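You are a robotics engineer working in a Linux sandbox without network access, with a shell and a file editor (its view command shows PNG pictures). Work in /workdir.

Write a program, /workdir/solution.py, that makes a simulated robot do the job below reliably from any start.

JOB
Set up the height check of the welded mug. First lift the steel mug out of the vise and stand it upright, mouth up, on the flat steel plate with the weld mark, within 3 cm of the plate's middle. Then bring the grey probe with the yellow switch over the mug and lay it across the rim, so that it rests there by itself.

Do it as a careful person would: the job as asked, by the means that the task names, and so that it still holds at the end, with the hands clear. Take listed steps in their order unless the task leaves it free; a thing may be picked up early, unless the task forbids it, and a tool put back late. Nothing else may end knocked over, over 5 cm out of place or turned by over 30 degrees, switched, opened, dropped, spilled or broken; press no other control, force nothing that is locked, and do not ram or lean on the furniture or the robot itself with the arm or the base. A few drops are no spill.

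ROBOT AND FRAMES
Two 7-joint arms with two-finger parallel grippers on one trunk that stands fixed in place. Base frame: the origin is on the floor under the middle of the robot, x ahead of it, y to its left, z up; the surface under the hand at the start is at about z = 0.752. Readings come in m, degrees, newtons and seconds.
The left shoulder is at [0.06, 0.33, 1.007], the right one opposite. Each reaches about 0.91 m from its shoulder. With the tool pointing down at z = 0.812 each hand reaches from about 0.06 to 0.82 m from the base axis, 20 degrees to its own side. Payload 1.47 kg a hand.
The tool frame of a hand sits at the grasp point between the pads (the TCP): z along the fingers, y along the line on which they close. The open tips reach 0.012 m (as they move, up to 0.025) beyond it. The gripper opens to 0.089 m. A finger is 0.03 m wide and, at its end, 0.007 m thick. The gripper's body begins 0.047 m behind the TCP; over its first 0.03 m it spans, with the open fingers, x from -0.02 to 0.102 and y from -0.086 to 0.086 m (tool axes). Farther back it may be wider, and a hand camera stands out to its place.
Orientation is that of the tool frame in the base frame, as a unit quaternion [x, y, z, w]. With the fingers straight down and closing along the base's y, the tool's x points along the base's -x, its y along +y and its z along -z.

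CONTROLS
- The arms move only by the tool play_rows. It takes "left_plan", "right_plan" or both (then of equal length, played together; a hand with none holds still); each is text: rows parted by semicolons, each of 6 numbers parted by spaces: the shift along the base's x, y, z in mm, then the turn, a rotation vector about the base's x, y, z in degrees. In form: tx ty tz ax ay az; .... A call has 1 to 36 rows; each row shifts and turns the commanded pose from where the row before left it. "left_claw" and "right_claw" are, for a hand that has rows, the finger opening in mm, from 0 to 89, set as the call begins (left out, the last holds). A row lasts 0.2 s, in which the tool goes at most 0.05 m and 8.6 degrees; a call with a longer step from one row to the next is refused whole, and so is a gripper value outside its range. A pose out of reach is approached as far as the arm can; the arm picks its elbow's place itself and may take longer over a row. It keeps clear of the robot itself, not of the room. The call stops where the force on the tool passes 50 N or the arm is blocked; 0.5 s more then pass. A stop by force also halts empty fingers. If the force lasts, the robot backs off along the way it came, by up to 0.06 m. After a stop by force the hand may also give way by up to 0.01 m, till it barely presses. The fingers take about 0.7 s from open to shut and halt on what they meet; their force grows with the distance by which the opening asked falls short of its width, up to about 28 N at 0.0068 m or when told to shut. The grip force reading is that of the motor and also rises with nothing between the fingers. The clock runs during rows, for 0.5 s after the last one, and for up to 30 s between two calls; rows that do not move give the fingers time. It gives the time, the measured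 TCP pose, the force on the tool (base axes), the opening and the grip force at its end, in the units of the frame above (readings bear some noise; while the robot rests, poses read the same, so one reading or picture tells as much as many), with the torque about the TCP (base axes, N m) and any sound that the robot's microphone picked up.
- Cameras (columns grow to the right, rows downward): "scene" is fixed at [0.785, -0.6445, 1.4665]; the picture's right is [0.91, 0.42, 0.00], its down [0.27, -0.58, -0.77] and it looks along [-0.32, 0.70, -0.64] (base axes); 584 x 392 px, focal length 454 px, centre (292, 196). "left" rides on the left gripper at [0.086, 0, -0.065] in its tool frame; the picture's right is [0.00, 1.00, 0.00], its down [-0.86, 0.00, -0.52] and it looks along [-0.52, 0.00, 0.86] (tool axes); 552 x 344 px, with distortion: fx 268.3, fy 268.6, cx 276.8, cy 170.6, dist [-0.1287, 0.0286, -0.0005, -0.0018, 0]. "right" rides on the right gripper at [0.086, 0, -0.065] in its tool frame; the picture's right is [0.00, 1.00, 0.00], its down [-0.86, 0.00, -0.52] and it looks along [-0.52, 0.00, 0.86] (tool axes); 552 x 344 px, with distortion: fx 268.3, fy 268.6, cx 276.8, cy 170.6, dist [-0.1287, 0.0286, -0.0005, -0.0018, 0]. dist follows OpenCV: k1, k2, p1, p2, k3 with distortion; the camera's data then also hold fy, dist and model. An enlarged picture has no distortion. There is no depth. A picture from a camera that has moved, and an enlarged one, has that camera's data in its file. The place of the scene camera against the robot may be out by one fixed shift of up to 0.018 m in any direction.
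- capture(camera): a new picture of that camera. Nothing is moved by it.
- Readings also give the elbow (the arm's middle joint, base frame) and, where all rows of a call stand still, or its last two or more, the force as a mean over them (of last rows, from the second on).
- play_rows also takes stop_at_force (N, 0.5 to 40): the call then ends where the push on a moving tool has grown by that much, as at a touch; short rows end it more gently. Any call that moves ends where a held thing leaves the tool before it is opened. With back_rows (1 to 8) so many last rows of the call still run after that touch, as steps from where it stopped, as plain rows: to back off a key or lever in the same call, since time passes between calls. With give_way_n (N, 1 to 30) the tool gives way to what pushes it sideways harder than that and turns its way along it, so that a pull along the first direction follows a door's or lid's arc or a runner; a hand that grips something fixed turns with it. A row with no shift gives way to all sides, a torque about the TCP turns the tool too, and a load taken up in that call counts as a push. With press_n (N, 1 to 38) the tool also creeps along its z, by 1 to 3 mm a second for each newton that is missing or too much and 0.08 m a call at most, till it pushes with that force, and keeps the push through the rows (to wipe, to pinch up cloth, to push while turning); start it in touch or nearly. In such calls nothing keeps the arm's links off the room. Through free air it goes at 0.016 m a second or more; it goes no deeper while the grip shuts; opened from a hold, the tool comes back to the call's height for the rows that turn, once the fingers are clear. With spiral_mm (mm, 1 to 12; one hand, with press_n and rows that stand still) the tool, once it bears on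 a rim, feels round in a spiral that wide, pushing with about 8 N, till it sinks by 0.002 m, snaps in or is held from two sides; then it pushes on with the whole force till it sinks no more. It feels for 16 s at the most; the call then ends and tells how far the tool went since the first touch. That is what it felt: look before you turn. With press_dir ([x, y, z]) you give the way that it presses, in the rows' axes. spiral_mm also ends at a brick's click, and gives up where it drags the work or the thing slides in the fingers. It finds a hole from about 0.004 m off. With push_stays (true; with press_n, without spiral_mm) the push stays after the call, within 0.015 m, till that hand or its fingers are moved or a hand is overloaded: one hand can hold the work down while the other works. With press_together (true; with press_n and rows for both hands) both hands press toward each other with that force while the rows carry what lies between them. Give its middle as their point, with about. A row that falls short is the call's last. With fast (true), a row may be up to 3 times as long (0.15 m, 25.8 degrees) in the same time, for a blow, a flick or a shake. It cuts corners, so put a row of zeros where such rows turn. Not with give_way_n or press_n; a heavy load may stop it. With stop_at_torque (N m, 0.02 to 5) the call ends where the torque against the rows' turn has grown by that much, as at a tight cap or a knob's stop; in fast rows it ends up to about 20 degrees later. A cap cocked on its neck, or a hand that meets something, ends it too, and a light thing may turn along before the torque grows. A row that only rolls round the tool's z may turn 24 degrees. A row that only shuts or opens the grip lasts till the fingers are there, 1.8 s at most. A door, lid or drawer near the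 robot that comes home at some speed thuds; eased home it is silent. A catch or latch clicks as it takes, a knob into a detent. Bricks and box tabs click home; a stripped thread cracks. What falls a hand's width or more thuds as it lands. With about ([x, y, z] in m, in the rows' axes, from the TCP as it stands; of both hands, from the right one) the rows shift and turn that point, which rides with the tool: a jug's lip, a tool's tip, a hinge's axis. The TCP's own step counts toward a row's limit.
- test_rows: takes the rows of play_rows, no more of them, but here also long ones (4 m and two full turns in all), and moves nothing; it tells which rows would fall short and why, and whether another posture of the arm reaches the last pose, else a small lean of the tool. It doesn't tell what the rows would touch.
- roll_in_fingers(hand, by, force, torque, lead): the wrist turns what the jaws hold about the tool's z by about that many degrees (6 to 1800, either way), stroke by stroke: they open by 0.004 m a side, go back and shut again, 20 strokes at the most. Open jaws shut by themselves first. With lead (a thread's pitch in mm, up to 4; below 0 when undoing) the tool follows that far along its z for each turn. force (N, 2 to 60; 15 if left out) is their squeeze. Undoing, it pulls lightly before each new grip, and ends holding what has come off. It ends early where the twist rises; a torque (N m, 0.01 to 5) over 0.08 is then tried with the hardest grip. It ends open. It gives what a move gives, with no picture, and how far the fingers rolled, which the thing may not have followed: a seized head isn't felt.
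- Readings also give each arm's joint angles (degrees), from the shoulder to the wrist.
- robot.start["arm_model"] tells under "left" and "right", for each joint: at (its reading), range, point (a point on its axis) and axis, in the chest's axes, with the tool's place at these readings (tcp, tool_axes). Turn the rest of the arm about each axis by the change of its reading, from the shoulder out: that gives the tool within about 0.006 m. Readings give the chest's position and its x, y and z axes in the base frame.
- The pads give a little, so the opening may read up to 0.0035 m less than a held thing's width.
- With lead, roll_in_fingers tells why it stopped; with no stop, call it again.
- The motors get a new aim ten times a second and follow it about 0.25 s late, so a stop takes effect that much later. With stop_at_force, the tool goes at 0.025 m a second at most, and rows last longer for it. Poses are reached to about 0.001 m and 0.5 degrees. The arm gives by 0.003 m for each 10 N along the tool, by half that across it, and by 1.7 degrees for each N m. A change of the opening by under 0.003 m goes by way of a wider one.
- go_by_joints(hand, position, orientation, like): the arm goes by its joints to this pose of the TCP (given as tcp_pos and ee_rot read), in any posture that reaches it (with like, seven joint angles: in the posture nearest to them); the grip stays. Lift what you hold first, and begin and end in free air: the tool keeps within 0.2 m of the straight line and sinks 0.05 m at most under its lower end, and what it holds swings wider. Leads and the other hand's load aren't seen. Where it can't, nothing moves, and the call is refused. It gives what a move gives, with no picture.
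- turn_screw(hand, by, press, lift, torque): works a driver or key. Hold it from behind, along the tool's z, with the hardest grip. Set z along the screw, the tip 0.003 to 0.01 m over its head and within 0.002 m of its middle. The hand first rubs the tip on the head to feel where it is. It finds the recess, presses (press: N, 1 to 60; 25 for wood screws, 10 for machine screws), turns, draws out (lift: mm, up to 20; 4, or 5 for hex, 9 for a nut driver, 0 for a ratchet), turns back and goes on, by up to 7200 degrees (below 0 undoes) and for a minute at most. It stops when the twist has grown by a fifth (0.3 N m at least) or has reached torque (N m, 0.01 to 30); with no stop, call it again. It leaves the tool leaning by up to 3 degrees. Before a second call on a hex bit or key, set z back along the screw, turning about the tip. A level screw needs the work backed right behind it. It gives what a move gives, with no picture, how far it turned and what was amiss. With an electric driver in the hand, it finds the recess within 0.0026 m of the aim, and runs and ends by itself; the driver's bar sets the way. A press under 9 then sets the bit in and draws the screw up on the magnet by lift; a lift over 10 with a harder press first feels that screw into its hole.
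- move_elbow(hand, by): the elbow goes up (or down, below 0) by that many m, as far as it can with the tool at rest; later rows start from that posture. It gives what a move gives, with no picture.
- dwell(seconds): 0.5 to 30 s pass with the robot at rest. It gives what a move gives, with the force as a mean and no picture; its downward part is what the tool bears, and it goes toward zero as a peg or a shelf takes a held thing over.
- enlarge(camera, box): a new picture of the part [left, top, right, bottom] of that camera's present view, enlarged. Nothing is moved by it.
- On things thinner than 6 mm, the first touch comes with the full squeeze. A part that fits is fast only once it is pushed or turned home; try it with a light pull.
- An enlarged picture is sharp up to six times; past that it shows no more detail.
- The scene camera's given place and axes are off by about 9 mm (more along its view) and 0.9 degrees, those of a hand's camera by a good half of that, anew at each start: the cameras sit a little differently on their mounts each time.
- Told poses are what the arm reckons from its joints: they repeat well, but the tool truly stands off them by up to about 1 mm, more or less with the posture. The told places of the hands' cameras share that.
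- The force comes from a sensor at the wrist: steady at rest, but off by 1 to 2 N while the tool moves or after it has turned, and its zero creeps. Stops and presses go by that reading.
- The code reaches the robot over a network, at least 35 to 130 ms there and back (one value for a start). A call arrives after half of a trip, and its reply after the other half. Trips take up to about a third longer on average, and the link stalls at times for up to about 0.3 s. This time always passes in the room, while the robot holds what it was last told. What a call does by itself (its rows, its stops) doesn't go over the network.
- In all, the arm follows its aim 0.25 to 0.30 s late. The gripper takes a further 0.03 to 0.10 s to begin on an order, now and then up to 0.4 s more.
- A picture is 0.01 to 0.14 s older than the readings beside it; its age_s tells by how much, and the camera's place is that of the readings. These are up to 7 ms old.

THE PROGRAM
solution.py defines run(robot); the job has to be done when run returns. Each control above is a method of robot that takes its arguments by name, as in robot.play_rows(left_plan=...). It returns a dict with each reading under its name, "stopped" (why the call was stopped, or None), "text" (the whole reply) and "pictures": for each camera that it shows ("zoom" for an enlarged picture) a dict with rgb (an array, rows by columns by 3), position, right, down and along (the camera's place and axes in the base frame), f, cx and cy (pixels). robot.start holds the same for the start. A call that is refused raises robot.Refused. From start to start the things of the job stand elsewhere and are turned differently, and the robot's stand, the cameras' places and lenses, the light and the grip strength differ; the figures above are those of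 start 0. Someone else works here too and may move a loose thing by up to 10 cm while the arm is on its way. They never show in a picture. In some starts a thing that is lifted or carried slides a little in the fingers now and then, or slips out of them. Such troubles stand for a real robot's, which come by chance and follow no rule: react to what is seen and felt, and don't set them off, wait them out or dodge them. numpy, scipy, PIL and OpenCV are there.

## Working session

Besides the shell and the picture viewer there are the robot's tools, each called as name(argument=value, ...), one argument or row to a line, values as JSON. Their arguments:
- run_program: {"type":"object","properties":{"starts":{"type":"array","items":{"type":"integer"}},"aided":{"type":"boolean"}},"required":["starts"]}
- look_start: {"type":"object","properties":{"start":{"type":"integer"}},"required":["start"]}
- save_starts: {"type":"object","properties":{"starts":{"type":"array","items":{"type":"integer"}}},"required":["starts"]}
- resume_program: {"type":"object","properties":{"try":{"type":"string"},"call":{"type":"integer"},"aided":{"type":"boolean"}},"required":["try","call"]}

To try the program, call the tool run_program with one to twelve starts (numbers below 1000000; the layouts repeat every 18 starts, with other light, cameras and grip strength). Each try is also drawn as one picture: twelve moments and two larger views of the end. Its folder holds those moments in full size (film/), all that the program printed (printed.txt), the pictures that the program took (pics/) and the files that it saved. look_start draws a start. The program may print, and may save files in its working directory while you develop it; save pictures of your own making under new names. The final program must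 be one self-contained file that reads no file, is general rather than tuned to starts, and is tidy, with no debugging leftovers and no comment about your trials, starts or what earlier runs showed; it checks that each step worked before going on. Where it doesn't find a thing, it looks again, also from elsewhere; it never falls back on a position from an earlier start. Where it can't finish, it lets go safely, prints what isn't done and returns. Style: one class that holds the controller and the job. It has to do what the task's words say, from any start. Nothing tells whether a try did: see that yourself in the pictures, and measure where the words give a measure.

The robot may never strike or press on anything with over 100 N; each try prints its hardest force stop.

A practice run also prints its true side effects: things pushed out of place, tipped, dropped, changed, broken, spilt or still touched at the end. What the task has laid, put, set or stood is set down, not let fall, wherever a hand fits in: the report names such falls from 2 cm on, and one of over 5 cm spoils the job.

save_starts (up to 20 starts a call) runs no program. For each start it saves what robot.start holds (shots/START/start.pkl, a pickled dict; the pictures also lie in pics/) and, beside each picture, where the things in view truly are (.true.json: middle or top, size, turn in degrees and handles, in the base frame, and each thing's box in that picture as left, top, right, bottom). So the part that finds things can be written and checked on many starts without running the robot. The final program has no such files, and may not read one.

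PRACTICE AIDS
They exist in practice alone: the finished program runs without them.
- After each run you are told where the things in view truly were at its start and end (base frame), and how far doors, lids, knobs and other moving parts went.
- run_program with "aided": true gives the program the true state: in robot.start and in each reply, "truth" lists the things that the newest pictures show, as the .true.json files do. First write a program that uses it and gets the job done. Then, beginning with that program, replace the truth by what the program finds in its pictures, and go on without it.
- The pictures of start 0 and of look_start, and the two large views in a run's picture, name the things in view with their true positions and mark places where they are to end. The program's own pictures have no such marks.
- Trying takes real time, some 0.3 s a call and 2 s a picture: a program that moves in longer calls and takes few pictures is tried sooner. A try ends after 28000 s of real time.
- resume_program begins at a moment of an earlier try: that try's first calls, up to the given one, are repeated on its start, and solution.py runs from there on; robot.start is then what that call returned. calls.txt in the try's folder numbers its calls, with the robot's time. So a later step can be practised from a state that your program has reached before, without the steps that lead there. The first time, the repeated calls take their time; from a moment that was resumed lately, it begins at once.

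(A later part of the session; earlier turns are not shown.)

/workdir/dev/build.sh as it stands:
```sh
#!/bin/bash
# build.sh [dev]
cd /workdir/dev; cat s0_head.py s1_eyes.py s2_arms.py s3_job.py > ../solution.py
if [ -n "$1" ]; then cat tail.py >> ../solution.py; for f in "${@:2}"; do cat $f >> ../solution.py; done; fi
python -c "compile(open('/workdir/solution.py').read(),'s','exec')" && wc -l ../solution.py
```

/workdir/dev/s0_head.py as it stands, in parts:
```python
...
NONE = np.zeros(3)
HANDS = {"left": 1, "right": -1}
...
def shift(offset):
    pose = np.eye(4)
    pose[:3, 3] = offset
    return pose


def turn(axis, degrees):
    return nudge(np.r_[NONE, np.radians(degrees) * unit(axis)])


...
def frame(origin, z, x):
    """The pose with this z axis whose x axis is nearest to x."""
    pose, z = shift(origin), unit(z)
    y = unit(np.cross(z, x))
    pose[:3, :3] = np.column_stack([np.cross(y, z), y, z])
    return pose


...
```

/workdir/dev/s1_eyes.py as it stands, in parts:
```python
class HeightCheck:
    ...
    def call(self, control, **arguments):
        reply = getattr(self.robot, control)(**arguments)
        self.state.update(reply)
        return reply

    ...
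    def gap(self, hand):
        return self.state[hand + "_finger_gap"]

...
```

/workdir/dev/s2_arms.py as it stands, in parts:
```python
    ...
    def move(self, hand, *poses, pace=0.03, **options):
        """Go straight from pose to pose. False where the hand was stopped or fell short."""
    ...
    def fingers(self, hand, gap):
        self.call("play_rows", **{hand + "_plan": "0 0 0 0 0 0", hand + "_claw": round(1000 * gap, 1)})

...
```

run_program(
  starts=[0,5,10],
  aided=true,
)

```text
start 0: the program ran to its end; ended at 315 s after 155 calls; force stops 0; side effects: none; picture: runs/009_start0/film.png
truly, at the start (base frame, m): steel mug middle [0.786, -0.089, 0.856], turned 90.0 degrees; weld test plate middle [0.474, -0.21, 0.758], turned 41.0 degrees; laser height probe middle [0.746, 0.07, 0.767], turned 0.0 degrees; clear spatter guard middle [0.722, -0.319, 0.787], turned -96.0 degrees
truly, at the end (base frame, m): steel mug middle [0.49, -0.223, 0.819], turned -40.0 degrees; weld test plate middle [0.474, -0.21, 0.758], turned 41.0 degrees; laser height probe middle [0.475, -0.208, 0.889], turned -45.0 degrees; probe switch middle [0.436, -0.168, 0.911], turned to 0.0 degrees (shut 0.0, open 60.0); clear spatter guard middle [0.722, -0.319, 0.787], turned -96.0 degrees; vise jaw middle [0.795, -0.155, 0.822], slid to 0.0 (shut -0.07, open 0.036); machine vise middle [0.795, -0.149, 0.798], turned -90.0 degrees; vise screw middle [0.795, -0.333, 0.821], turned to 0.0 degrees (shut 0.0, open 360.0)
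truly, parts that move: vise jaw slides from -70 (shut) to 36 (open) mm: 0 at the start, 0 to 0 on the way, 0 at the end; probe switch turns from 0 (shut) to 60 (open) degrees: 0 at the start, 0 to 0 on the way, 0 at the end; vise screw turns from 0 (shut) to 360 (open) degrees: 0 at the start, 0 to 0 on the way, 0 at the end; pendant stop button slides from 0 (shut) to 6 (open) mm: 0 at the start, 0 to 0 on the way, 0 at the end; pendant enabling button slides from 0 (shut) to 3 (open) mm: -0 at the start, -0 to -0 on the way, -0 at the end; RUN key slides from 0 (shut) to 2 (open) mm: -0 at the start, -0 to -0 on the way, -0 at the end; pendant mode switch turns from 0 (shut) to 60 (open) degrees: 0 at the start, 0 to 0 on the way, 0 at the end; SPEED key slides from 0 (shut) to 2 (open) mm: -0 at the start, -0 to -0 on the way, -0 at the end
Setback: the probe slipped out of the fingers.
Setback: the probe slipped out of the fingers.
Setback: the probe slipped out of the fingers.
The mug stands on the plate and the probe lies across its rim.

start 5: the program ran to its end; ended at 109 s after 67 calls; force stops 0; side effects: none; picture: runs/009_start5/film.png
truly, at the start (base frame, m): steel mug middle [0.654, 0.528, 0.856], turned 135.0 degrees; weld test plate middle [0.479, 0.247, 0.758], turned -45.0 degrees; laser height probe middle [0.513, 0.612, 0.767], turned 45.0 degrees; probe switch middle [0.474, 0.573, 0.789], turned to 0.0 degrees (shut 0.0, open 60.0); pendant stop button middle [0.452, 0.765, 0.836], slid to 0.0 (shut 0.0, open 0.006); pendant enabling button middle [0.396, 0.742, 0.796], slid to -0.0 (shut 0.0, open 0.003); vise jaw middle [0.707, 0.488, 0.822], slid to 0.0 (shut -0.07, open 0.036); RUN key middle [0.321,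 0.794, 0.812], slid to -0.0 (shut 0.0, open 0.002); HOLD key middle [0.293, 0.797, 0.812], slid to -0.0 (shut 0.0, open 0.002); machine vise middle [0.703, 0.492, 0.798], turned -45.0 degrees; GAS key middle [0.265, 0.801, 0.812], slid to -0.0 (shut 0.0, open 0.002); SPEED key middle [0.325, 0.822, 0.812], slid to -0.0 (shut 0.0, open 0.002); REC key middle [0.297, 0.826, 0.812], slid to -0.0 (shut 0.0, open 0.002); CLEAR key middle [0.236, 0.804, 0.812], slid to -0.0 (shut 0.0, open 0.002); DEL key middle [0.268, 0.829, 0.812], slid to -0.0 (shut 0.0, open 0.002)
truly, at the end (base frame, m): steel mug middle [0.489, 0.264, 0.819], turned 60.0 degrees; weld test plate middle [0.479, 0.247, 0.758], turned -45.0 degrees; laser height probe middle [0.48, 0.245, 0.889], turned 45.0 degrees; probe switch middle [0.441, 0.206, 0.911], turned to 0.0 degrees (shut 0.0, open 60.0); clear spatter guard middle [0.771, 0.32, 0.787], turned -51.0 degrees; vise jaw middle [0.707, 0.488, 0.822], slid to 0.0 (shut -0.07, open 0.036); machine vise middle [0.703, 0.492, 0.798], turned -45.0 degrees; vise screw middle [0.833, 0.362, 0.821], turned to 0.0 degrees (shut 0.0, open 360.0)
truly, parts that move: probe switch turns from 0 (shut) to 60 (open) degrees: 0 at the start, 0 to 0 on the way, 0 at the end; pendant stop button slides from 0 (shut) to 6 (open) mm: 0 at the start, 0 to 0 on the way, 0 at the end; pendant enabling button slides from 0 (shut) to 3 (open) mm: -0 at the start, -0 to -0 on the way, -0 at the end; vise jaw slides from -70 (shut) to 36 (open) mm: 0 at the start, 0 to 0 on the way, 0 at the end; RUN key slides from 0 (shut) to 2 (open) mm: -0 at the start, -0 to -0 on the way, -0 at the end; HOLD key slides from 0 (shut) to 2 (open) mm: -0 at the start, -0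 to -0 on the way, -0 at the end; GAS key slides from 0 (shut) to 2 (open) mm: -0 at the start, -0 to -0 on the way, -0 at the end; SPEED key slides from 0 (shut) to 2 (open) mm: -0 at the start, -0 to -0 on the way, -0 at the end
The mug stands on the plate and the probe lies across its rim.

start 10: the program ran to its end; ended at 108 s after 63 calls; force stops 0; side effects: none; picture: runs/009_start10/film.png
truly, at the start (base frame, m): steel mug middle [0.786, -0.089, 0.856], turned 90.0 degrees; weld test plate middle [0.477, 0.077, 0.758], turned -54.0 degrees; laser height probe middle [0.746, 0.07, 0.767], turned 0.0 degrees; clear spatter guard middle [0.722, -0.319, 0.787], turned -96.0 degrees
truly, at the end (base frame, m): steel mug middle [0.487, 0.06, 0.819], turned -60.0 degrees; weld test plate middle [0.477, 0.077, 0.758], turned -54.0 degrees; laser height probe middle [0.476, 0.078, 0.889], turned 15.0 degrees; probe switch middle [0.422, 0.064, 0.911], turned to 0.0 degrees (shut 0.0, open 60.0); pendant enabling button middle [0.755, 0.245, 0.796], slid to -0.0 (shut 0.0, open 0.003); pendant stop button middle [0.81, 0.221, 0.836], slid to 0.0 (shut 0.0, open 0.006)
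truly, parts that move: vise jaw slides from -70 (shut) to 36 (open) mm: 0 at the start, 0 to 0 on the way, 0 at the end; probe switch turns from 0 (shut) to 60 (open) degrees: 0 at the start, 0 to 0 on the way, 0 at the end; vise screw turns from 0 (shut) to 360 (open) degrees: 0 at the start, 0 to 0 on the way, 0 at the end; pendant stop button slides from 0 (shut) to 6 (open) mm: 0 at the start, 0 to 0 on the way, 0 at the end; pendant enabling button slides from 0 (shut) to 3 (open) mm: -0 at the start, -0 to -0 on the way, -0 at the end; RUN key slides from 0 (shut) to 2 (open) mm: -0 at the start, -0 to -0 on the way, -0 at the end; pendant mode switch turns from 0 (shut) to 60 (open) degrees: 0 at the start, 0 to 0 on the way, 0 at the end; SPEED key slides from 0 (shut) to 2 (open) mm: -0 at the start, -0 to -0 on the way, -0 at the end
The mug stands on the plate and the probe lies across its rim.
```

```bash
cd /workdir; cut -c1-210 runs/009_start0/long.txt | head -120
```

```text
[0 0s/0] LETGO
[1 6s/7] go_b left {} [0.3694, 0.278, 1.1743] F [0.3, -0.4, 0.5] gap 0.0888 q [-4, -44, -2, 127, 21, 81, 124] 
[2 12s/14] go_b right {} [0.3675, -0.2782, 1.1738] F [-0.5, 0.0, 0.2] gap 0.0888 q [-4, -44, -2, 127, 21, 82, 124] 
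[5 12s/23] FIT mug 2 26/0.23@0 16/0.28@517 err [-1, 0, 1] tilt 91 90
[5 12s/23]    -> mug [-1, 1, 1]
[5 12s/24] FIT plate 2 24/0.26@0 13/0.11@336 err [3, 0, -2] tilt 1 0
[5 12s/27] FIT probe 2 41/0.28@0 27/0.19@18 err [2, -1, -1] tilt 1 0
[5 12s/27] PLAN mug ('right', 0, 'z', [0.84, 0.03, -0.54], 'x', [0.54, 0.02, 0.84], [23.0, 24.0, -1.0, 113.0, -123.0, 21.0, 136.0], 'turn 92')
[6 21s/34] go_b left {} [0.3598, 0.2691, 1.1971] F [0.4, -0.4, 0.4] gap 0.0888 q [-7, -47, -6, 129, 33, 82, 112] 
[7 24s/37] go_b right {} [0.6567, -0.0938, 1.0323] F [0.0, 0.2, 0.5] gap 0.0888 q [20, 8, 2, 114, -83, 16, 93] 
[8 26s/39] play right {} [0.6566, -0.0939, 0.8796] F [-0.2, 0.1, 0.5] gap 0.0888 q [23, 24, -1, 113, -123, 20, 136] 
[11 26s/45] FIT mug 3 55/0.31@0 43/0.31@0 10/0.08@52 10/0.07@111 10/0.07@146 6/0.04@46 3/0.02@30 err [1, -1, -1] tilt 90 90
[11 26s/45]    -> mug [1, -1, -1]
[12 30s/49] play right {'right_claw': 89.0} [0.6566, -0.0939, 0.8796] F [-0.1, 0.0, 0.4] gap 0.0888 q [23, 24, -1, 113, -123, 20, 136] 
[13 31s/50] play right {} [0.6766, -0.0919, 0.8692] F [0.2, 0.4, 0.2] gap 0.0888 q [24, 28, -1, 109, -119, 22, 134] 
[14 34s/54] play right {'stop_at_force': 5} [0.7266, -0.0919, 0.8364] F [-0.2, -0.3, 0.4] gap 0.0888 q [22, 39, -2, 96, -120, 19, 134] 
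[15 36s/57] play right {'right_claw': 0} [0.7263, -0.0922, 0.8359] F [-0.4, 1.3, 0.3] gap 0.0696 q [22, 39, -2, 96, -120, 19, 135] 
[16 37s/60] play right {} [0.7051, -0.0925, 0.8358] F [1.6, 2.1, 0.2] gap 0.0696 q [23, 36, -1, 101, -123, 21, 138] 
[17 38s/61] play right {'right_claw': 89.0} [0.7046, -0.0925, 0.8357] F [0.1, -0.1, 0.4] gap 0.0888 q [23, 36, -1, 101, -122, 21, 137] 
[18 39s/62] play right {'right_claw': 89.0} [0.7047, -0.0925, 0.8358] F [0.1, -0.1, 0.3] gap 0.0888 q [23, 36, -1, 101, -122, 21, 137] 
[19 40s/64] play right {} [0.6762, -0.0928, 0.8691] F [0.3, -0.2, 0.1] gap 0.0888 q [24, 28, -1, 109, -120, 22, 135] 
[20 44s/67] play right {'stop_at_force': 5} [0.7261, -0.0928, 0.8364] F [0.1, -0.2, 0.2] gap 0.0888 q [21, 39, -1, 96, -120, 20, 134] 
[21 45s/69] play right {'right_claw': 0} [0.7258, -0.0919, 0.8363] F [-0.7, 2.3, 0.2] gap 0.0696 q [21, 39, -1, 96, -121, 20, 134] 
[22 47s/72] play right {} [0.7251, -0.0923, 0.8904] F [-0.5, 0.3, -2.0] gap 0.0696 q [23, 33, -4, 98, -111, 16, 125] 
[25 47s/76] FIT held mug 3 22/0.21@0 err [1, -2, -2] tilt 92 90
[26 53s/84] play right {} [0.4798, -0.2102, 0.9533] F [-0.2, -0.1, -2.2] gap 0.0696 q [1, 20, 6, 95, 15, 97, 26] 
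[29 53s/89] FIT held mug 3 16/0.17@0 err [1, -1, 0] tilt 3 2
[29 53s/90] FIT plate 3 42/0.25@0 34/0.26@0 34/0.25@0 err [3, 0, -1] tilt 0 0
[30 56s/93] play right {} [0.4747, -0.2083, 0.9524] F [-0.2, 0.0, -2.3] gap 0.0696 q [2, 17, 6, 98, 13, 94, 27] 
[31 61s/100] play right {'stop_at_force': 3} [0.4749, -0.2083, 0.8586] F [-0.1, 0.1, -2.0] gap 0.0696 q [3, 23, 6, 106, 13, 81, 25] stopped in row 4 (right hand): the force on the tool changed by as muc
[32 62s/101] play right {'right_claw': 89.0} [0.475, -0.2083, 0.8587] F [0.0, -0.2, 0.0] gap 0.0888 q [3, 23, 6, 106, 13, 81, 25] 
[33 64s/103] play right {} [0.5151, -0.2237, 0.9263] F [-0.6, 0.0, -0.1] gap 0.0888 q [2, 26, 5, 90, 12, 94, 26] 
[36 64s/108] FIT mug 3 40/0.25@0 32/0.25@0 7/0.06@112 5/0.04@55 4/0.03@54 4/0.03@118 -2/-0.02@140 err [1, -1, 0] tilt 1 0
[36 64s/108]    -> mug [1, 1, 0]
[36 64s/109] FIT plate 3 35/0.19@0 28/0.18@0 6/0.04@26 err [1, -1, -1] tilt 0 0
[36 64s/109] PLAN probe ('left', 10, 'z', [0.57, 0.01, -0.82], 'x', [0.82, -0.01, 0.57], [36.0, 36.0, -15.0, 101.0, -27.0, 14.0, 50.0], 'turn 15')
[37 69s/113] play right {} [0.5156, -0.2238, 1.0316] F [-0.3, 0.1, -0.3] gap 0.0888 q [1, 24, 6, 75, 12, 110, 29] 
[38 71s/116] go_b right {} [0.3553, -0.4747, 1.1952] F [-0.1, 0.0, 0.0] gap 0.0888 q [-55, -22, 0, 108, 37, 107, 74] 
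[39 74s/119] go_b left {} [0.7025, 0.0682, 1.0318] F [-0.7, -0.1, 0.0] gap 0.0888 q [32, 22, -8, 91, -20, 38, 38] 
[40 76s/121] play left {} [0.7035, 0.0682, 0.8504] F [-0.6, -0.2, 0.5] gap 0.0888 q [35, 36, -14, 100, -27, 14, 50] 
[43 76s/126] FIT probe 3 88/0.32@0 68/0.31@0 27/0.17@76 err [1, -1, -2] tilt 3 0
[44 80s/128] play left {'left_claw': np.float64(64.0)} [0.7035, 0.0686, 0.8504] F [-0.6, -0.3, 0.2] gap 0.064 q [35, 36, -14, 100, -27, 14, 50] 
[45 81s/130] play left {} [0.7128, 0.0643, 0.8325] F [-0.9, -0.3, 0.2] gap 0.064 q [38, 40, -17, 97, -29, 15, 52] 
[46 84s/133] play left {'stop_at_force': 5} [0.7473, 0.0675, 0.7833] F [0.2, -0.1, 0.1] gap 0.064 q [34, 51, -15, 87, -27, 13, 51] 
[47 86s/135] play left {'left_claw': 0} [0.7475, 0.0676, 0.7835] F [0.1, 0.0, 0.0] gap 0.0412 q [34, 51, -15, 87, -27, 13, 51] 
[48 88s/138] play left {} [0.7477, 0.0689, 0.8477] F [-0.1, 0.0, -0.3] gap 0.0 q [33, 43, -13, 89, -26, 19, 46] stopped in row 8 (left hand): the held thing left the tool; the comman
[48 88s/138] LETGO
[49 89s/139] play left {'left_claw': np.float64(64.0)} [0.7476, 0.0683, 0.8486] F [0.1, 0.0, 0.1] gap 0.0644 q [33, 43, -13, 89, -26, 19, 47] 
[50 91s/140] play left {} [0.7003, 0.0649, 0.9135] F [0.1, -0.1, -0.2] gap 0.0644 q [37, 30, -14, 100, -28, 22, 48] 
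[51 92s/141] play left {} [0.7003, 0.0649, 1.0328] F [0.2, 0.0, 0.0] gap 0.0644 q [35, 22, -11, 91, -22, 38, 39] 
[52 95s/145] go_b left {} [0.3685, 0.2779, 1.1741] F [1.1, -0.2, 0.3] gap 0.0644 q [-3, -44, -2, 127, 21, 81, 124] 
[53 96s/146] go_b right {} [0.3673, -0.2772, 1.1741] F [0.5, -0.2, -0.2] gap 0.0888 q [-3, -44, -2, 127, 21, 82, 125] 
[56 96s/157] FIT mug 3 46/0.29@0 18/0.39@540 17/0.37@428 17/0.36@407 14/0.09@353 13/0.08@371 err [2, 4, -2] tilt 1 0
[56 96s/157]    -> mug [1, 1, -2]
[56 96s/158] FIT plate 3 28/0.17@0 28/0.19@327 err [322, 80, 1] tilt 5 0
[56 96s/172] FIT probe 3 53/0.24@0 38/0.19@22 19/0.24@386 19/0.14@64 18/0.08@33 13/0.09@38 err [3, -2, -1] tilt 0 0
[56 96s/172] PLAN mug ('right', 4, 'z', [-0.55, 0.12, -0.83], 'x', [0.82, -0.15, -0.56], [6.0, 30.0, 2.0, 82.0, 10.0, 100.0, 18.0], 'turn 139')
[57 120s/189] go_b left {} [0.3585, 0.2685, 1.1977] F [1.5, 0.1, 0.1] gap 0.0644 q [-6, -47, -6, 129, 33, 83, 112] 
[58 122s/193] go_b right {} [0.5199, -0.2192, 1.032] F [-0.3, -0.1, 0.1] gap 0.0888 q [4, 29, 5, 68, 10, 115, 21] 
[59 124s/195] play right {} [0.5199, -0.2184, 0.9368] F [-0.1, -0.2, -0.1] gap 0.0888 q [4, 30, 4, 82, 9, 100, 18] 
[62 124s/201] FIT mug 3 44/0.26@0 34/0.25@0 8/0.06@149 6/0.05@33 4/0.03@142 -1/-0.01@138 -3/-0.02@27 err [2, -1, 1] tilt 1 0
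[62 124s/201]    -> mug [2, -1, 1]
[63 128s/205] play right {'right_claw': 89.0} [0.5201, -0.2186, 0.9366] F [-0.4, -0.2, -0.1] gap 0.0888 q [4, 30, 4, 82, 9, 100, 18] 
[64 128s/206] play right {} [0.5088, -0.2185, 0.9226] F [-0.5, -0.1, -0.3] gap 0.0888 q [4, 27, 4, 88, 11, 96, 20] 
[65 132s/210] play right {'stop_at_force': 5} [0.4766, -0.2095, 0.8729] F [-0.5, 0.0, 0.2] gap 0.0888 q [5, 24, 4, 101, 12, 86, 19] 
[66 133s/214] play right {'right_claw': 0} [0.477, -0.2102, 0.8732] F [-0.4, 0.2, -0.2] gap 0.07 q [5, 24, 4, 101, 12, 86, 19] 
[67 136s/218] play right {} [0.4765, -0.2097, 0.9667] F [-0.3, -0.2, -1.8] gap 0.07 q [4, 19, 5, 93, 12, 99, 22] 
[70 136s/225] FIT held mug 3 21/0.19@0 err [1, 0, 0] tilt 0 0
[71 143s/240] play right {} [0.7941, -0.1302, 0.9671] F [0.1, -0.4, -2.2] gap 0.0696 q [30, 40, -24, 76, 37, 37, 144] 
[74 143s/246] FIT held mug 3 27/0.20@0 err [1, 0, 0] tilt 1 1
[74 143s/247] FIT plate 3 11/0.07@0 8/0.06@22 7/0.05@3 err [322, 77, 3] tilt 7 0
[74 143s/247]    -> plate None
[77 143s/260] FIT plate 3 33/0.29@0 17/0.10@328 12/0.09@328 err [4, 1, -2] tilt 1 0
[79 143s/269] FIT plate 2 43/0.30@0 35/0.30@0 35/0.30@0 err [3, 0, -1] tilt 0 0
[80 156s/284] play right {} [0.4775, -0.2117, 0.9689] F [-0.3, 0.1, -1.7] gap 0.0692 q [16, 10, -15, 107, 27, 88, 42] 
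[83 156s/290] FIT held mug 3 27/0.24@0 err [0, -2, 1] tilt 1 1
[83 156s/291] FIT plate 3 40/0.25@0 32/0.25@0 12/0.10@27 err [3, -1, -1] tilt 0 0
[84 160s/298] play right {} [0.4747, -0.2093, 0.969] F [-0.4, 0.2, -1.9] gap 0.0692 q [17, 8, -15, 108, 26, 87, 43] 
[85 164s/310] play right {'stop_at_force': 3} [0.4752, -0.209, 0.886] F [0.5, 0.1, -0.7] gap 0.0692 q [17, 14, -14, 115, 28, 76, 37] stopped in row 4 (right hand): the force on the tool changed by as muc
[86 165s/312] play right {'right_claw': 89.0} [0.4753, -0.2089, 0.886] F [0.0, 0.0, 0.0] gap 0.0888 q [17, 14, -14, 114, 28, 76, 38] 
[87 167s/315] play right {} [0.5035, -0.2405, 0.954] F [-0.1, 0.0, -0.4] gap 0.0888 q [14, 15, -16, 102, 26, 88, 39] 
[90 167s/322] FIT mug 3 42/0.26@0 33/0.26@0 10/0.09@46 5/0.04@58 3/0.02@35 2/0.01@70 1/0.01@44 err [0, -1, 1] tilt 1 0
[90 167s/322]    -> mug [1, 0, 1]
[90 167s/323] FIT plate 3 38/0.23@0 30/0.23@0 8/0.06@27 err [3, -1, -1] tilt 0 0
[90 167s/323] PLAN probe ('left', 6, 'z', [0.4, -0.0, -0.91], 'x', [0.91, -0.02, 0.4], [32.0, 39.0, -11.0, 88.0, -6.0, 31.0, 28.0], 'turn 29')
[91 172s/329] play right {} [0.5037, -0.2405, 1.0321] F [-0.1, -0.3, -0.3] gap 0.0888 q [13, 12, -16, 93, 25, 99, 43] 
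[92 174s/332] go_b right {} [0.3553, -0.4739, 1.1945] F [0.5, -0.5, -0.6] gap 0.0888 q [-54, -22, 0, 108, 37, 107, 74] 
[93 176s/336] go_b left {} [0.7167, 0.068, 1.032] F [0.3, -0.2, 0.0] gap 0.0644 q [31, 31, -9, 73, -5, 55, 25] 
[94 178s/339] play left {} [0.7167, 0.0696, 0.8557] F [0.3, 0.0, 0.2] gap 0.0644 q [31, 39, -10, 89, -7, 31, 29] 
[97 178s/346] FIT probe 3 85/0.30@0 69/0.30@0 39/0.20@26 30/0.19@74 30/0.21@64 30/0.15@16 26/0.17@89 err [1, -2, -1] tilt 1 0
[98 183s/350] play left {'left_claw': np.float64(64.0)} [0.7166, 0.0694, 0.856] F [0.4, -0.1, 0.3] gap 0.0644 q [31, 39, -10, 89, -7, 31, 29] 
[99 184s/351] play left {} [0.721, 0.0682, 0.8376] F [0.5, -0.2, 0.0] gap 0.0644 q [32, 42, -11, 89, -8, 28, 31] 
[100 187s/355] play left {'stop_at_force': 5} [0.7464, 0.0686, 0.7833] F [-0.3, -0.2, 0.7] gap 0.0644 q [30, 52, -10, 81, -8, 25, 30] 
[101 188s/358] play left {'left_claw': 0} [0.7461, 0.0689, 0.7824] F [-0.3, 0.2, -0.1] gap 0.04 q [30, 52, -10, 81, -8, 25, 30] 
[102 191s/362] play left {} [0.7462, 0.0693, 0.8678] F [-0.5, 0.2, 0.0] gap 0.0 q [30, 43, -9, 80, -7, 34, 28] stopped in row 9 (left hand): the held thing left the tool; the comman
[102 191s/362] LETGO
[103 192s/364] play left {'left_claw': np.float64(64.0)} [0.7462, 0.0692, 0.868] F [-0.3, -0.2, 0.0] gap 0.064 q [30, 43, -9, 80, -7, 34, 28] 
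[104 194s/365] play left {} [0.7111, 0.0684, 0.94] F [0.3, 0.0, -0.3] gap 0.064 q [32, 32, -10, 87, -9, 39, 29] 
[105 195s/367] play left {} [0.7113, 0.0685, 1.0321] F [-0.1, -0.1, -0.1] gap 0.064 q [32, 28, -9, 77, -8, 52, 27] 
[106 198s/370] go_b left {} [0.3688, 0.2775, 1.1751] F [0.9, -0.3, 0.4] gap 0.064 q [-3, -44, -2, 127, 21, 81, 125] 
[107 200s/373] go_b right {} [0.3669, -0.2782, 1.1739] F [0.4, -0.4, -0.4] gap 0.0888 q [-3, -44, -2, 127, 21, 82, 125] 
[110 200s/386] FIT mug 3 42/0.26@0 18/0.38@421 17/0.38@441 17/0.39@554 14/0.09@356 14/0.08@674 err [5, 13, -1] tilt 1 0
[110 200s/386]    -> mug [2, 1, -1]
[110 200s/387] FIT plate 3 28/0.19@0 27/0.16@327 err [4, 1, -1] tilt 1 0
[110 200s/399] FIT probe 3 51/0.23@0 38/0.19@22 29/0.13@17 17/0.09@22 17/0.11@21 15/0.11@59 err [2, -1, -1] tilt 1 0
[110 200s/399] PLAN probe ('left', 10, 'z', [0.58, 0.06, -0.81], 'x', [0.81, 0.07, 0.58], [37.0, 37.0, -15.0, 98.0, -32.0, 18.0, 61.0], 'turn 50')
[111 224s/421] go_b right {} [0.3558, -0.4737, 1.1947] F [0.1, -0.1, -0.2] gap 0.0888 q [-55, -22, 0, 108, 37, 107, 75] 
[112 226s/424] go_b left {} [0.7054, 0.0599, 1.0317] F [-0.4, 0.3, 0.1] gap 0.064 q [34, 23, -8, 88, -24, 40, 46] 
[113 228s/427] play left {} [0.7055, 0.059, 0.8487] F [0.1, -0.2, 0.2] gap 0.064 q [37, 38, -15, 98, -32, 18, 61] 
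[116 228s/433] FIT probe 3 85/0.31@0 69/0.31@0 29/0.18@65 28/0.14@15 27/0.19@78 26/0.19@61 25/0.16@49 err [1, -1, -2] tilt 2 0
[117 233s/437] play left {'left_claw': np.float64(64.0)} [0.7052, 0.0592, 0.8485] F [-0.1, 0.2, 0.1] gap 0.064 q [37, 37, -15, 98, -32, 18, 61] 
[118 234s/437] play left {} [0.7149, 0.0581, 0.8322] F [0.0, -0.1, 0.2] gap 0.064 q [38, 41, -17, 94, -33, 18, 62] 
[119 236s/441] play left {'stop_at_force': 5} [0.7497, 0.0627, 0.7828] F [0.3, -0.1, 0.1] gap 0.064 q [34, 52, -15, 84, -31, 17, 61] 
[120 238s/444] play left {'left_claw': 0} [0.7499, 0.0628, 0.7833] F [0.2, 0.3, 0.0] gap 0.0408 q [34, 52, -15, 84, -31, 17, 60] 
[121 240s/447] play left {} [0.75, 0.0628, 0.8521] F [-0.2, -0.8, -0.3] gap 0.0 q [34, 44, -13, 86, -30, 23, 56] stopped in row 8 (left hand): the held thing left the tool; the comman
[121 240s/447] LETGO
[122 242s/449] play left {'left_claw': np.float64(64.0)} [0.7491, 0.0626, 0.8511] F [0.3, 0.0, -0.3] gap 0.064 q [34, 44, -13, 86, -30, 23, 56] 
[123 244s/450] play left {} [0.702, 0.0548, 0.9148] F [-0.1, 0.0, 0.0] gap 0.064 q [38, 31, -14, 96, -31, 27, 57] 
[124 245s/452] play left {} [0.7019, 0.0549, 1.0304] F [0.3, -0.1, -0.2] gap 0.064 q [36, 24, -10, 88, -26, 42, 48] 
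[125 247s/455] go_b left {} [0.3688, 0.2776, 1.1744] F [1.3, -0.2, 0.2] gap 0.064 q [-3, -44, -2, 127, 21, 81, 124] 
```

View /workdir/runs/009_start0/film.png

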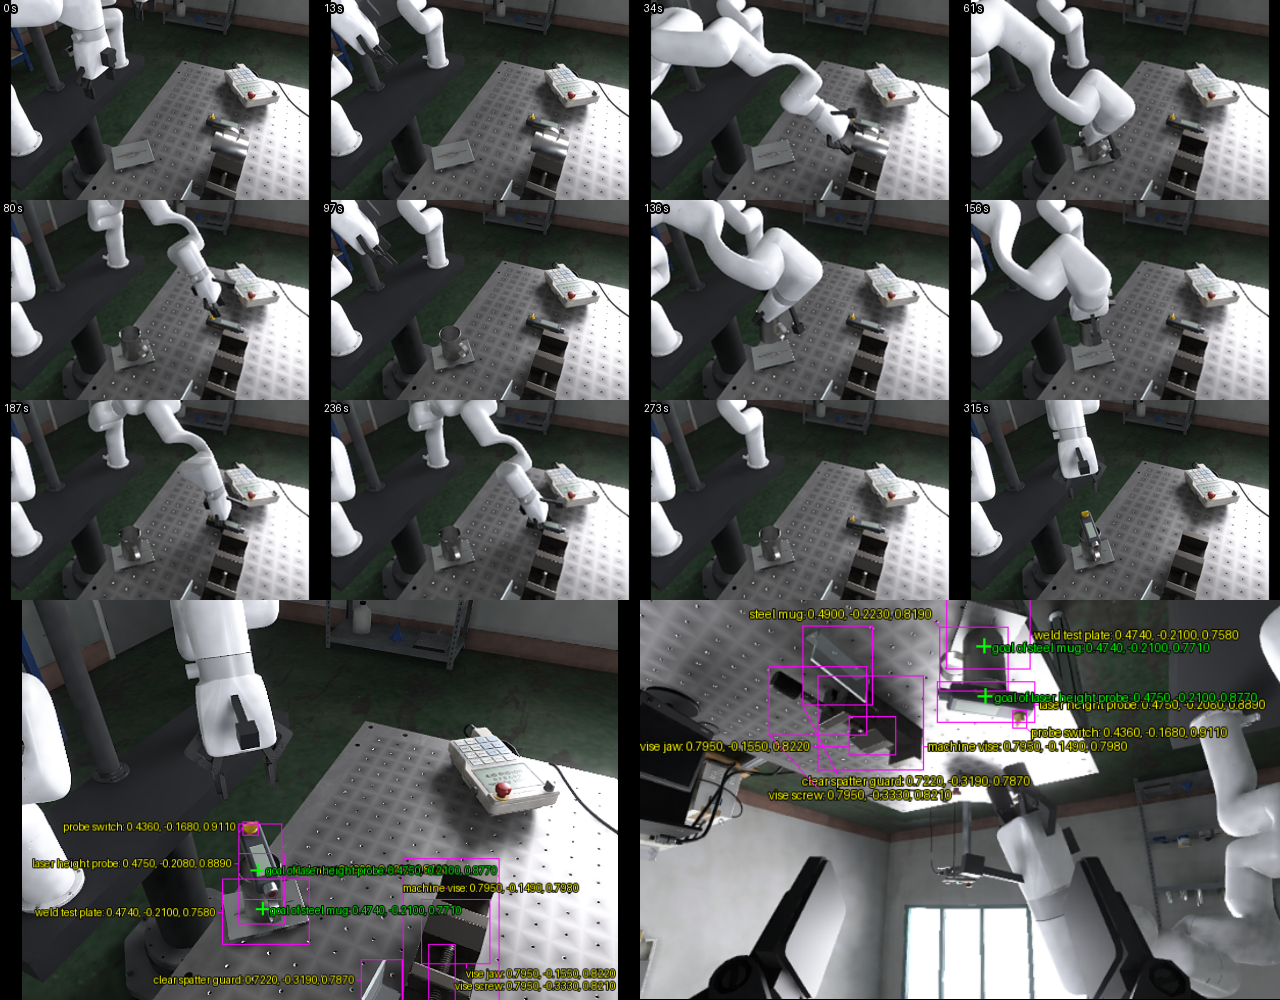

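```bash
cd /workdir; cut -c1-190 runs/009_start0/long.txt | sed -n '128,150p'; cat > dev/tr.py <<'EOF'
import pickle,sys,numpy as np
from scipy.spatial.transform import Rotation as R
L=pickle.load(open(sys.argv[1]+'/log.pkl','rb'))['log']; name=sys.argv[2]; last=None
for i,(c,k,r) in enumerate(L):
    for t in r.get('truth') or []:
        if name in t['name'] and 'switch' not in t['name']:
            v=(t['centre'],t['yaw'],t['tilt'],t.get('foot_top_z'))
            if v!=last: print(i,c,r.get('clock'),v,r.get('left_finger_gap'),r.get('left_grasp_force'),r.get('right_finger_gap'),r.get('right_grasp_force')); last=v
for i in map(int,sys.argv[3:]): print(i,L[i][2]['text'][:1200])
EOF
python dev/tr.py runs/009_start0 probe 47 48; grep -h "left {" runs/009_start10/long.txt | cut -c1-170| tail -12
```

```text
[131 276s/507] go_b left {} [0.722, 0.0597, 1.0317] F [0.3, -0.1, -0.6] gap 0.064 q [30, 35, -7, 65, -8, 61, 34] 
[132 278s/510] play left {} [0.7211, 0.0604, 0.8576] F [0.2, 0.0, -0.1] gap 0.064 q [31, 42, -9, 83, -11, 37, 40] 
[135 278s/516] FIT probe 3 91/0.32@0 72/0.32@0 42/0.20@26 31/0.18@65 29/0.20@60 28/0.14@14 26/0.17@83 err [1, -2, -1] tilt 1 0
[136 283s/521] play left {'left_claw': np.float64(64.0)} [0.7212, 0.0603, 0.8577] F [0.2, -0.1, 0.0] gap 0.064 q [31, 42, -9, 83, -11, 36, 40] 
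[137 285s/523] play left {} [0.7252, 0.063, 0.8384] F [0.3, -0.1, -0.1] gap 0.064 q [31, 43, -9, 84, -11, 32, 40] 
[138 288s/526] play left {'stop_at_force': 5} [0.7492, 0.064, 0.7836] F [-0.2, 0.2, 0.1] gap 0.064 q [29, 53, -8, 77, -10, 30, 40] 
[139 289s/530] play left {'left_claw': 0} [0.749, 0.0638, 0.7834] F [0.0, -0.3, 0.0] gap 0.04 q [29, 53, -8, 77, -10, 30, 40] 
[140 293s/536] play left {} [0.7479, 0.0646, 0.9311] F [-0.2, -0.1, -1.9] gap 0.04 q [28, 41, -7, 72, -9, 46, 36] 
[143 293s/541] FIT held probe 3 42/0.31@0 err [0, -2, -1] tilt 2 0
[144 299s/552] play left {} [0.4759, -0.2096, 0.9313] F [-0.1, -0.1, -1.6] gap 0.04 q [44, 27, 10, 96, -15, 34, 18] 
[147 299s/558] FIT held probe 3 21/0.21@0 err [1, -3, 2] tilt 3 4
[147 299s/560] FIT mug 3 32/0.19@0 25/0.19@0 14/0.10@35 8/0.07@36 5/0.04@79 3/0.03@38 0/0.00@76 err [2, 0, -2] tilt 0 0
[147 299s/560]    -> mug [2, 2, -2]
[148 304s/566] play left {} [0.475, -0.2076, 0.9306] F [0.2, 0.0, -1.3] gap 0.04 q [44, 28, 11, 93, -13, 38, 16] 
[149 306s/571] play left {'stop_at_force': 3} [0.4753, -0.2078, 0.9079] F [0.1, 0.0, 0.1] gap 0.04 q [44, 30, 11, 94, -14, 35, 17] stopped in row 2 (left hand): the force on the tool changed
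[150 307s/572] play left {'left_claw': np.float64(64.0)} [0.4753, -0.2079, 0.9079] F [0.0, 0.0, 0.2] gap 0.0644 q [44, 30, 11, 94, -14, 35, 17] 
[151 308s/574] play left {} [0.4544, -0.1858, 0.9814] F [0.1, -0.2, -0.3] gap 0.0644 q [42, 20, 13, 97, -11, 42, 15] 
[154 308s/581] FIT probe 3 85/0.30@0 10/0.06@142 7/0.06@166 6/0.05@130 3/0.02@151 -1/-0.00@170 err [1, 0, -1] tilt 4 0
[154 308s/583] FIT mug 3 27/0.14@0 21/0.14@0 10/0.07@37 9/0.06@106 4/0.03@61 4/0.03@34 2/0.02@48 err [2, 1, -2] tilt 1 0
[154 308s/583]    -> mug [3, 2, -2]
[154 308s/583] FIT plate 3 41/0.20@0 32/0.19@0 14/0.09@23 err [2, 0, -2] tilt 1 0
[155 315s/589] play left {} [0.4542, -0.1856, 1.0322] F [0.0, 0.0, -0.2] gap 0.0644 q [42, 18, 14, 91, -10, 50, 14] 
[155 315s/589] END {'left': ([1.0, -6.0, 2.0], [-0.1, 0.0, -0.2]), 'right': ([3.0, 0.0, -6.0], [-0.4, -0.4, -0.0]), 'scene': ([5.0, 10.0, 21.0], [-0.2, -0.1, 0.0])}
0 start 0.0 ([0.746, 0.07, 0.767], 0.0, 0, [0.752, 0.782]) 0.0888 0.1 0.0888 0.1
47 play_rows 85.9 ([0.746, 0.069, 0.767], -1.0, 1, [0.752, 0.782]) 0.0412 27.1 0.0888 0.1
48 play_rows 87.9 ([0.746, 0.07, 0.767], -1.0, 0, [0.752, 0.782]) 0.0 20.1 0.0888 0.0
102 play_rows 190.7 ([0.749, 0.065, 0.767], 5.0, 0, [0.752, 0.782]) 0.0 21.6 0.0888 0.1
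120 play_rows 238.4 ([0.749, 0.064, 0.767], 5.0, 1, [0.752, 0.782]) 0.0408 27.2 0.0888 0.1
121 play_rows 240.5 ([0.749, 0.065, 0.767], 6.0, 0, [0.752, 0.782]) 0.0 23.0 0.0888 0.1
139 play_rows 289.4 ([0.749, 0.064, 0.767], 6.0, 0, [0.752, 0.782]) 0.04 28.1 0.0888 0.0
140 play_rows 292.6 ([0.748, 0.064, 0.915], 6.0, 0, [0.9, 0.93]) 0.04 27.8 0.0888 0.0
144 play_rows 299.2 ([0.476, -0.209, 0.913], -45.0, 4, [0.892, 0.933]) 0.04 27.2 0.0888 0.0
147 enlarge None ([0.476, -0.209, 0.912], -45.0, 4, [0.892, 0.933]) None None None None
148 play_rows 303.7 ([0.475, -0.207, 0.912], -45.0, 1, [0.896, 0.929]) 0.04 27.8 0.0888 0.1
149 play_rows 305.6 ([0.475, -0.207, 0.89], -45.0, 1, [0.873, 0.906]) 0.04 27.6 0.0888 0.0
150 play_rows 306.6 ([0.475, -0.208, 0.889], -45.0, 0, [0.874, 0.904]) 0.0644 0.0 0.0888 0.1
47 clock: 85.9
left_tcp_pos: [0.7475, 0.0676, 0.7835]
left_ee_rot: [0.952, -0.012, 0.305, -0.028]
left_force: [0.1, 0.0, 0.0]
left_mean force: [0.14, -0.04, 0.09]
left_ft_torque: [-0.03, 0.0, 0.01]
left_finger_gap: 0.0412
left_grasp_force: 27.1
left_joint angles: [33.7, 50.8, -15.3, 87.2, -27.2, 13.3, 50.6]
left_elbow: [0.283, 0.1978, 1.1529]
right_tcp_pos: [0.3553, -0.4752, 1.195]
right_ee_rot: [-0.462, 0.822, 0.164, 0.291]
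right_force: [0.0, -0.2, -0.3]
right_mean force: [-0.01, -0.2, -0.2]
right_ft_torque: [0.04, 0.0, 0.01]
right_finger_gap: 0.0888
right_grasp_force: 0.1
right_joint angles: [-54.6, -21.6, 0.0, 107.5, 37.3, 107.6, 74.1]
right_elbow: [0.0263, -0.2821, 1.2989]
left joints allow a turn about the tool's z of: [250.0, -180.0]
chest position: [-0.0, 0.0001, 1.007]
chest axes: [[1.0, 0.0, 0.0], [0.0, 1.0, 0.0], [0.0, 0.0, 1.0]]
48 clock: 87.9
left_tcp_pos: [0.7477, 0.0689, 0.8477]
left_ee_rot: [0.951, -0.012, 0.307, -0.028]
left_force: [-0.1, 0.0, -0.3]
left_ft_torque: [0.03, -0.04, 0.03]
left_finger_gap: 0.0
left_grasp_force: 20.1
left_joint angles: [32.6, 43.2, -13.0, 88.7, -26.0, 18.9, 46.5]
left_elbow: [0.2668, 0.2119, 1.1851]
right_tcp_pos: [0.3553, -0.475, 1.195]
right_ee_rot: [-0.462, 0.822, 0.164, 0.291]
right_force: [-0.6, 0.0, 0.0]
right_ft_torque: [0.01, -0.04, -0.03]
right_finger_gap: 0.0888
right_grasp_force: 0.0
right_joint angles: [-54.6, -21.5, 0.1, 107.5, 37.3, 107.6, 74.1]
right_elbow: [0.0263, -0.2821, 1.2989]
left joints allow a turn about the tool's z of: [240.0, -180.0]
chest position: [-0.0001, 0.0001, 1.007]
chest axes: [[1.0, 0.0, 0.0001], [0.0, 1.0, 0.0], [-0.0001, 0.0, 1.0]]
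stopped in row 8 (left hand): the held thing left the tool; the commanded pose is now the measured one
[40 77s/126] play left {} [0.7109, 0.0705, 0.8574] F [-2.5, 4.0, 0.9] gap 0.0889 q [32, 38, -10, 91, -9, 30, 30] 
[44 81s/133] play left {'left_claw': np.float64(64.0)} [0.7109, 0.0708, 0.8568] F [-2.5, 4.7, 0.1] gap 0.064 q [32, 38, -10, 91, -9, 30, 30] 
[45 82s/135] play left {} [0.7179, 0.0693, 0.8379] F [-2.4, 4.1, 0.3] gap 0.064 q [31, 41, -10, 89, -8, 29, 31] 
[46 85s/137] play left {'stop_at_force': 5} [0.7423, 0.0694, 0.7839] F [-0.3, -0.1, 0.0] gap 0.064 q [29, 51, -9, 81, -7, 26, 30] 
[47 86s/139] play left {'left_claw': 0} [0.7421, 0.0692, 0.7838] F [0.3, -0.1, 0.3] gap 0.04 q [29, 51, -9, 81, -7, 26, 30] 
[48 89s/144] play left {} [0.7413, 0.0696, 0.9333] F [0.1, -0.2, -1.7] gap 0.04 q [29, 38, -8, 77, -7, 43, 27] 
[52 94s/154] play left {} [0.4725, 0.078, 0.9317] F [0.3, 0.0, -1.2] gap 0.04 q [47, -4, -10, 133, -32, 40, 76] 
[56 99s/167] play left {} [0.4723, 0.0782, 0.9326] F [0.0, -0.2, -1.5] gap 0.04 q [47, -4, -10, 133, -30, 39, 74] 
[57 101s/170] play left {'stop_at_force': 3} [0.4728, 0.0779, 0.9066] F [-0.1, 0.2, 0.2] gap 0.04 q [46, -1, -10, 134, -33, 35, 76] stopped in row 2 (left hand): the forc
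[58 102s/171] play left {'left_claw': np.float64(64.0)} [0.4728, 0.0779, 0.9065] F [-0.1, 0.1, 0.2] gap 0.0645 q [46, -1, -10, 134, -33, 35, 76] 
[59 103s/173] play left {} [0.4406, 0.0715, 0.9799] F [0.3, 0.3, -0.1] gap 0.0645 q [48, -12, -7, 132, -28, 48, 74] 
[63 108s/184] play left {} [0.4409, 0.0709, 1.0315] F [0.0, -0.1, 0.2] gap 0.0645 q [49, -14, -6, 126, -26, 56, 70] 
```

```bash
cd /workdir; sed -n '/PLAN probe/,+6p' runs/009_start10/long.txt | cut -c1-170; cat > dev/x1.py <<'EOF'


_B2 = HeightCheck
class HeightCheck(_B2):
    pass
class Exp:
    pass
def run(robot):
    s = object.__new__(HeightCheck); s.out = open('long.txt', 'w'); s.log = []; s.T = {}; s.t0 = time.time(); s.n = 0; s.rec = []
    s.robot = robot; s.state = dict(robot.start); s.command = {h: s.tool(h) for h in HANDS}; h = 'left'
    s.call('capture', camera='left')
    for lean, z in ((36, .7835), (36, .780), (36, .7765), (24, .7835), (24, .780), (24, .7765), (30, .7835), (30, .787), (24, .787), (24, .790)):
        t = s.T['probe']; c = np.array(t['centre'])
        tool = shift([c[0], c[1], z]) @ turn(Z, t['yaw']) @ frame(NONE, -Z, X) @ turn(Y, lean)
        s.move(h, tool @ shift(-0.05 * Z)); s.fingers(h, 0.064); ok = s.move(h, tool, stop_at_force=5); s.fingers(h, 0)
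        row = [lean, z, ok, s.state['left_tcp_pos'][2], 'F', s.state['left_force'], s.gap(h)]
        for k in range(3):
            s.move(h, shift(0.008 * Z) @ s.command[h], pace=0.012); t = s.T['probe']
            row += ['|', round(t['centre'][2] - 0.767, 3), t['tilt'], s.gap(h)]
        if s.gap(h) > 0.03: s.move(h, shift(-0.026 * Z) @ s.command[h], stop_at_force=3)
        s.fingers(h, 0.064); s.move(h, s.command[h] @ shift(-0.05 * Z))
        print(*row)
EOF
dev/build.sh dev x1.py
```

```text
[36 65s/115] PLAN probe ('left', 6, 'z', [0.41, 0.01, -0.91], 'x', [0.91, -0.02, 0.41], [32.0, 38.0, -11.0, 90.0, -8.0, 30.0, 30.0], 'turn 1')
[37 70s/119] play right {} [0.4918, 0.0444, 1.0316] F [-0.1, 0.3, 0.0] gap 0.0889 q [10, 16, 24, 93, 22, 70, 94] 
[38 73s/122] go_b right {} [0.3614, -0.2698, 1.1914] F [-0.1, 0.0, -0.6] gap 0.0889 q [-6, -47, -4, 128, 30, 82, 115] 
[39 75s/124] go_b left {} [0.712, 0.0704, 1.0318] F [-2.5, 4.5, 0.2] gap 0.0889 q [31, 29, -9, 76, -7, 54, 26] 
[40 77s/126] play left {} [0.7109, 0.0705, 0.8574] F [-2.5, 4.0, 0.9] gap 0.0889 q [32, 38, -10, 91, -9, 30, 30] 
[43 77s/131] FIT probe 3 83/0.34@0 67/0.34@0 17/0.10@74 err [-3, -1, -1] tilt 0 0
[44 81s/133] play left {'left_claw': np.float64(64.0)} [0.7109, 0.0708, 0.8568] F [-2.5, 4.7, 0.1] gap 0.064 q [32, 38, -10, 91, -9, 30, 30] 
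1112 ../solution.py
```

resume_program(
  try="009_start0",
  call=44,
  aided=true,
)

```text
start 0: the program ran to its end; ended at 207 s after 101 calls; force stops 0; side effects: none; picture: runs/010_start0/film.png
truly, at the start (base frame, m): steel mug middle [0.786, -0.089, 0.856], turned 90.0 degrees; weld test plate middle [0.474, -0.21, 0.758], turned 41.0 degrees; laser height probe middle [0.746, 0.07, 0.767], turned 0.0 degrees; clear spatter guard middle [0.722, -0.319, 0.787], turned -96.0 degrees
truly, at the end (base frame, m): steel mug middle [0.495, -0.214, 0.819], turned -13.0 degrees; weld test plate middle [0.474, -0.21, 0.758], turned 41.0 degrees; laser height probe middle [0.747, 0.076, 0.767], turned 1.0 degrees; probe switch middle [0.691, 0.075, 0.789], turned to 0.0 degrees (shut 0.0, open 60.0); pendant stop button middle [0.81, 0.221, 0.836], slid to 0.0 (shut 0.0, open 0.006); pendant enabling button middle [0.755, 0.245, 0.796], slid to -0.0 (shut 0.0, open 0.003); machine vise middle [0.795, -0.149, 0.798], turned -90.0 degrees; vise jaw middle [0.795, -0.155, 0.822], slid to 0.0 (shut -0.07, open 0.036); RUN key middle [0.738, 0.334, 0.812], slid to -0.0 (shut 0.0, open 0.002); pendant mode switch middle [0.901, 0.288, 0.826], turned to 0.0 degrees (shut 0.0, open 60.0); SPEED key middle [0.761, 0.352, 0.812], slid to -0.0 (shut 0.0, open 0.002); teach pendant middle [0.756, 0.388, 0.785], turned -142.0 degrees; HOLD key middle [0.721, 0.356, 0.812], slid to -0.0 (shut 0.0, open 0.002); REC key middle [0.744, 0.374, 0.812], slid to -0.0 (shut 0.0, open 0.002); RESET key middle [0.784, 0.37, 0.812], slid to -0.0 (shut 0.0, open 0.002); GAS key middle [0.703, 0.379, 0.812], slid to -0.0 (shut 0.0, open 0.002)
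truly, parts that move: vise jaw slides from -70 (shut) to 36 (open) mm: 0 at the start, 0 to 0 on the way, 0 at the end; probe switch turns from 0 (shut) to 60 (open) degrees: 0 at the start, 0 to 0 on the way, 0 at the end; vise screw turns from 0 (shut) to 360 (open) degrees: 0 at the start, 0 to 0 on the way, 0 at the end; pendant stop button slides from 0 (shut) to 6 (open) mm: 0 at the start, 0 to 0 on the way, 0 at the end; pendant enabling button slides from 0 (shut) to 3 (open) mm: -0 at the start, -0 to -0 on the way, -0 at the end; RUN key slides from 0 (shut) to 2 (open) mm: -0 at the start, -0 to -0 on the way, -0 at the end; pendant mode switch turns from 0 (shut) to 60 (open) degrees: 0 at the start, 0 to 0 on the way, 0 at the end; SPEED key slides from 0 (shut) to 2 (open) mm: -0 at the start, -0 to -0 on the way, -0 at the end
36 0.7835 True 0.7829 F [-0.4, -0.4, 1.3] 0.04 | 0.0 0 0.0404 | 0.006 0 0.04 | 0.015 0 0.04
36 0.78 True 0.7808 F [1.1, -0.3, 2.5] 0.04 | 0.006 0 0.04 | 0.0 0 0.04 | 0.006 0 0.04
36 0.7765 True 0.7807 F [1.6, -0.9, 5.8] 0.04 | 0.001 0 0.04 | 0.011 0 0.04 | 0.019 0 0.04
24 0.7835 True 0.7838 F [-0.1, 0.3, 0.0] 0.04 | 0.007 0 0.04 | 0.015 0 0.04 | 0.024 0 0.04
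24 0.78 True 0.7808 F [-0.8, 0.0, 1.4] 0.04 | 0.006 0 0.04 | 0.015 0 0.04 | 0.023 0 0.04
24 0.7765 True 0.7807 F [-1.0, 0.1, 7.4] 0.04 | 0.002 0 0.04 | 0.0 0 0.04 | 0.007 0 0.04
30 0.7835 True 0.7829 F [0.5, -0.5, 0.0] 0.04 | 0.008 0 0.04 | 0.016 0 0.04 | 0.024 0 0.04
30 0.787 True 0.7868 F [-0.6, 0.3, 1.1] 0.04 | 0.007 0 0.04 | 0.016 0 0.04 | 0.024 0 0.04
24 0.787 True 0.7878 F [-0.4, 0.7, 2.4] 0.04 | 0.006 0 0.04 | 0.015 0 0.04 | 0.024 0 0.04
24 0.79 True 0.7903 F [0.5, -0.3, 0.2] 0.04 | 0.008 0 0.04 | 0.015 0 0.04 | 0.023 0 0.04
```

```bash
cd /workdir; cat > dev/x1.py <<'EOF'


def run(robot):
    s = object.__new__(HeightCheck); s.out = open('long.txt', 'w'); s.log = []; s.T = {}; s.t0 = time.time(); s.n = 0; s.rec = []
    s.robot = robot; s.state = dict(robot.start); s.command = {h: s.tool(h) for h in HANDS}; h = 'left'
    s.call('capture', camera='left')
    for rep in range(3):
      for lean, z, roll in ((36, .7835, 0), (36, .7835, 3), (20, .7835, 0), (20, .7835, 3), (36, .788, 0), (20, .788, 0)):
        t = s.T['probe']; c = np.array(t['centre'])
        tool = shift([c[0], c[1], z]) @ turn(Z, t['yaw']) @ turn(X, roll) @ frame(NONE, -Z, X) @ turn(Y, lean)
        s.move(h, tool @ shift(-0.04 * Z)); s.fingers(h, 0.064); ok = s.move(h, tool, stop_at_force=5); s.fingers(h, 0)
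        row = [lean, z, roll, 'Fz', s.state['left_force'][2], s.gap(h)]
        for k in range(3):
            s.move(h, shift(0.010 * Z) @ s.command[h], pace=0.012); t = s.T['probe']
            row += ['|', round(1000 * (t['centre'][2] - 0.767 - s.state['left_tcp_pos'][2] + z)), t['tilt'], s.gap(h)]
        if s.gap(h) > 0.03: s.move(h, shift(-0.03 * Z) @ s.command[h], stop_at_force=3)
        s.fingers(h, 0.064)
        print(*row)
EOF
dev/build.sh dev x1.py
```

```text
1108 ../solution.py
```

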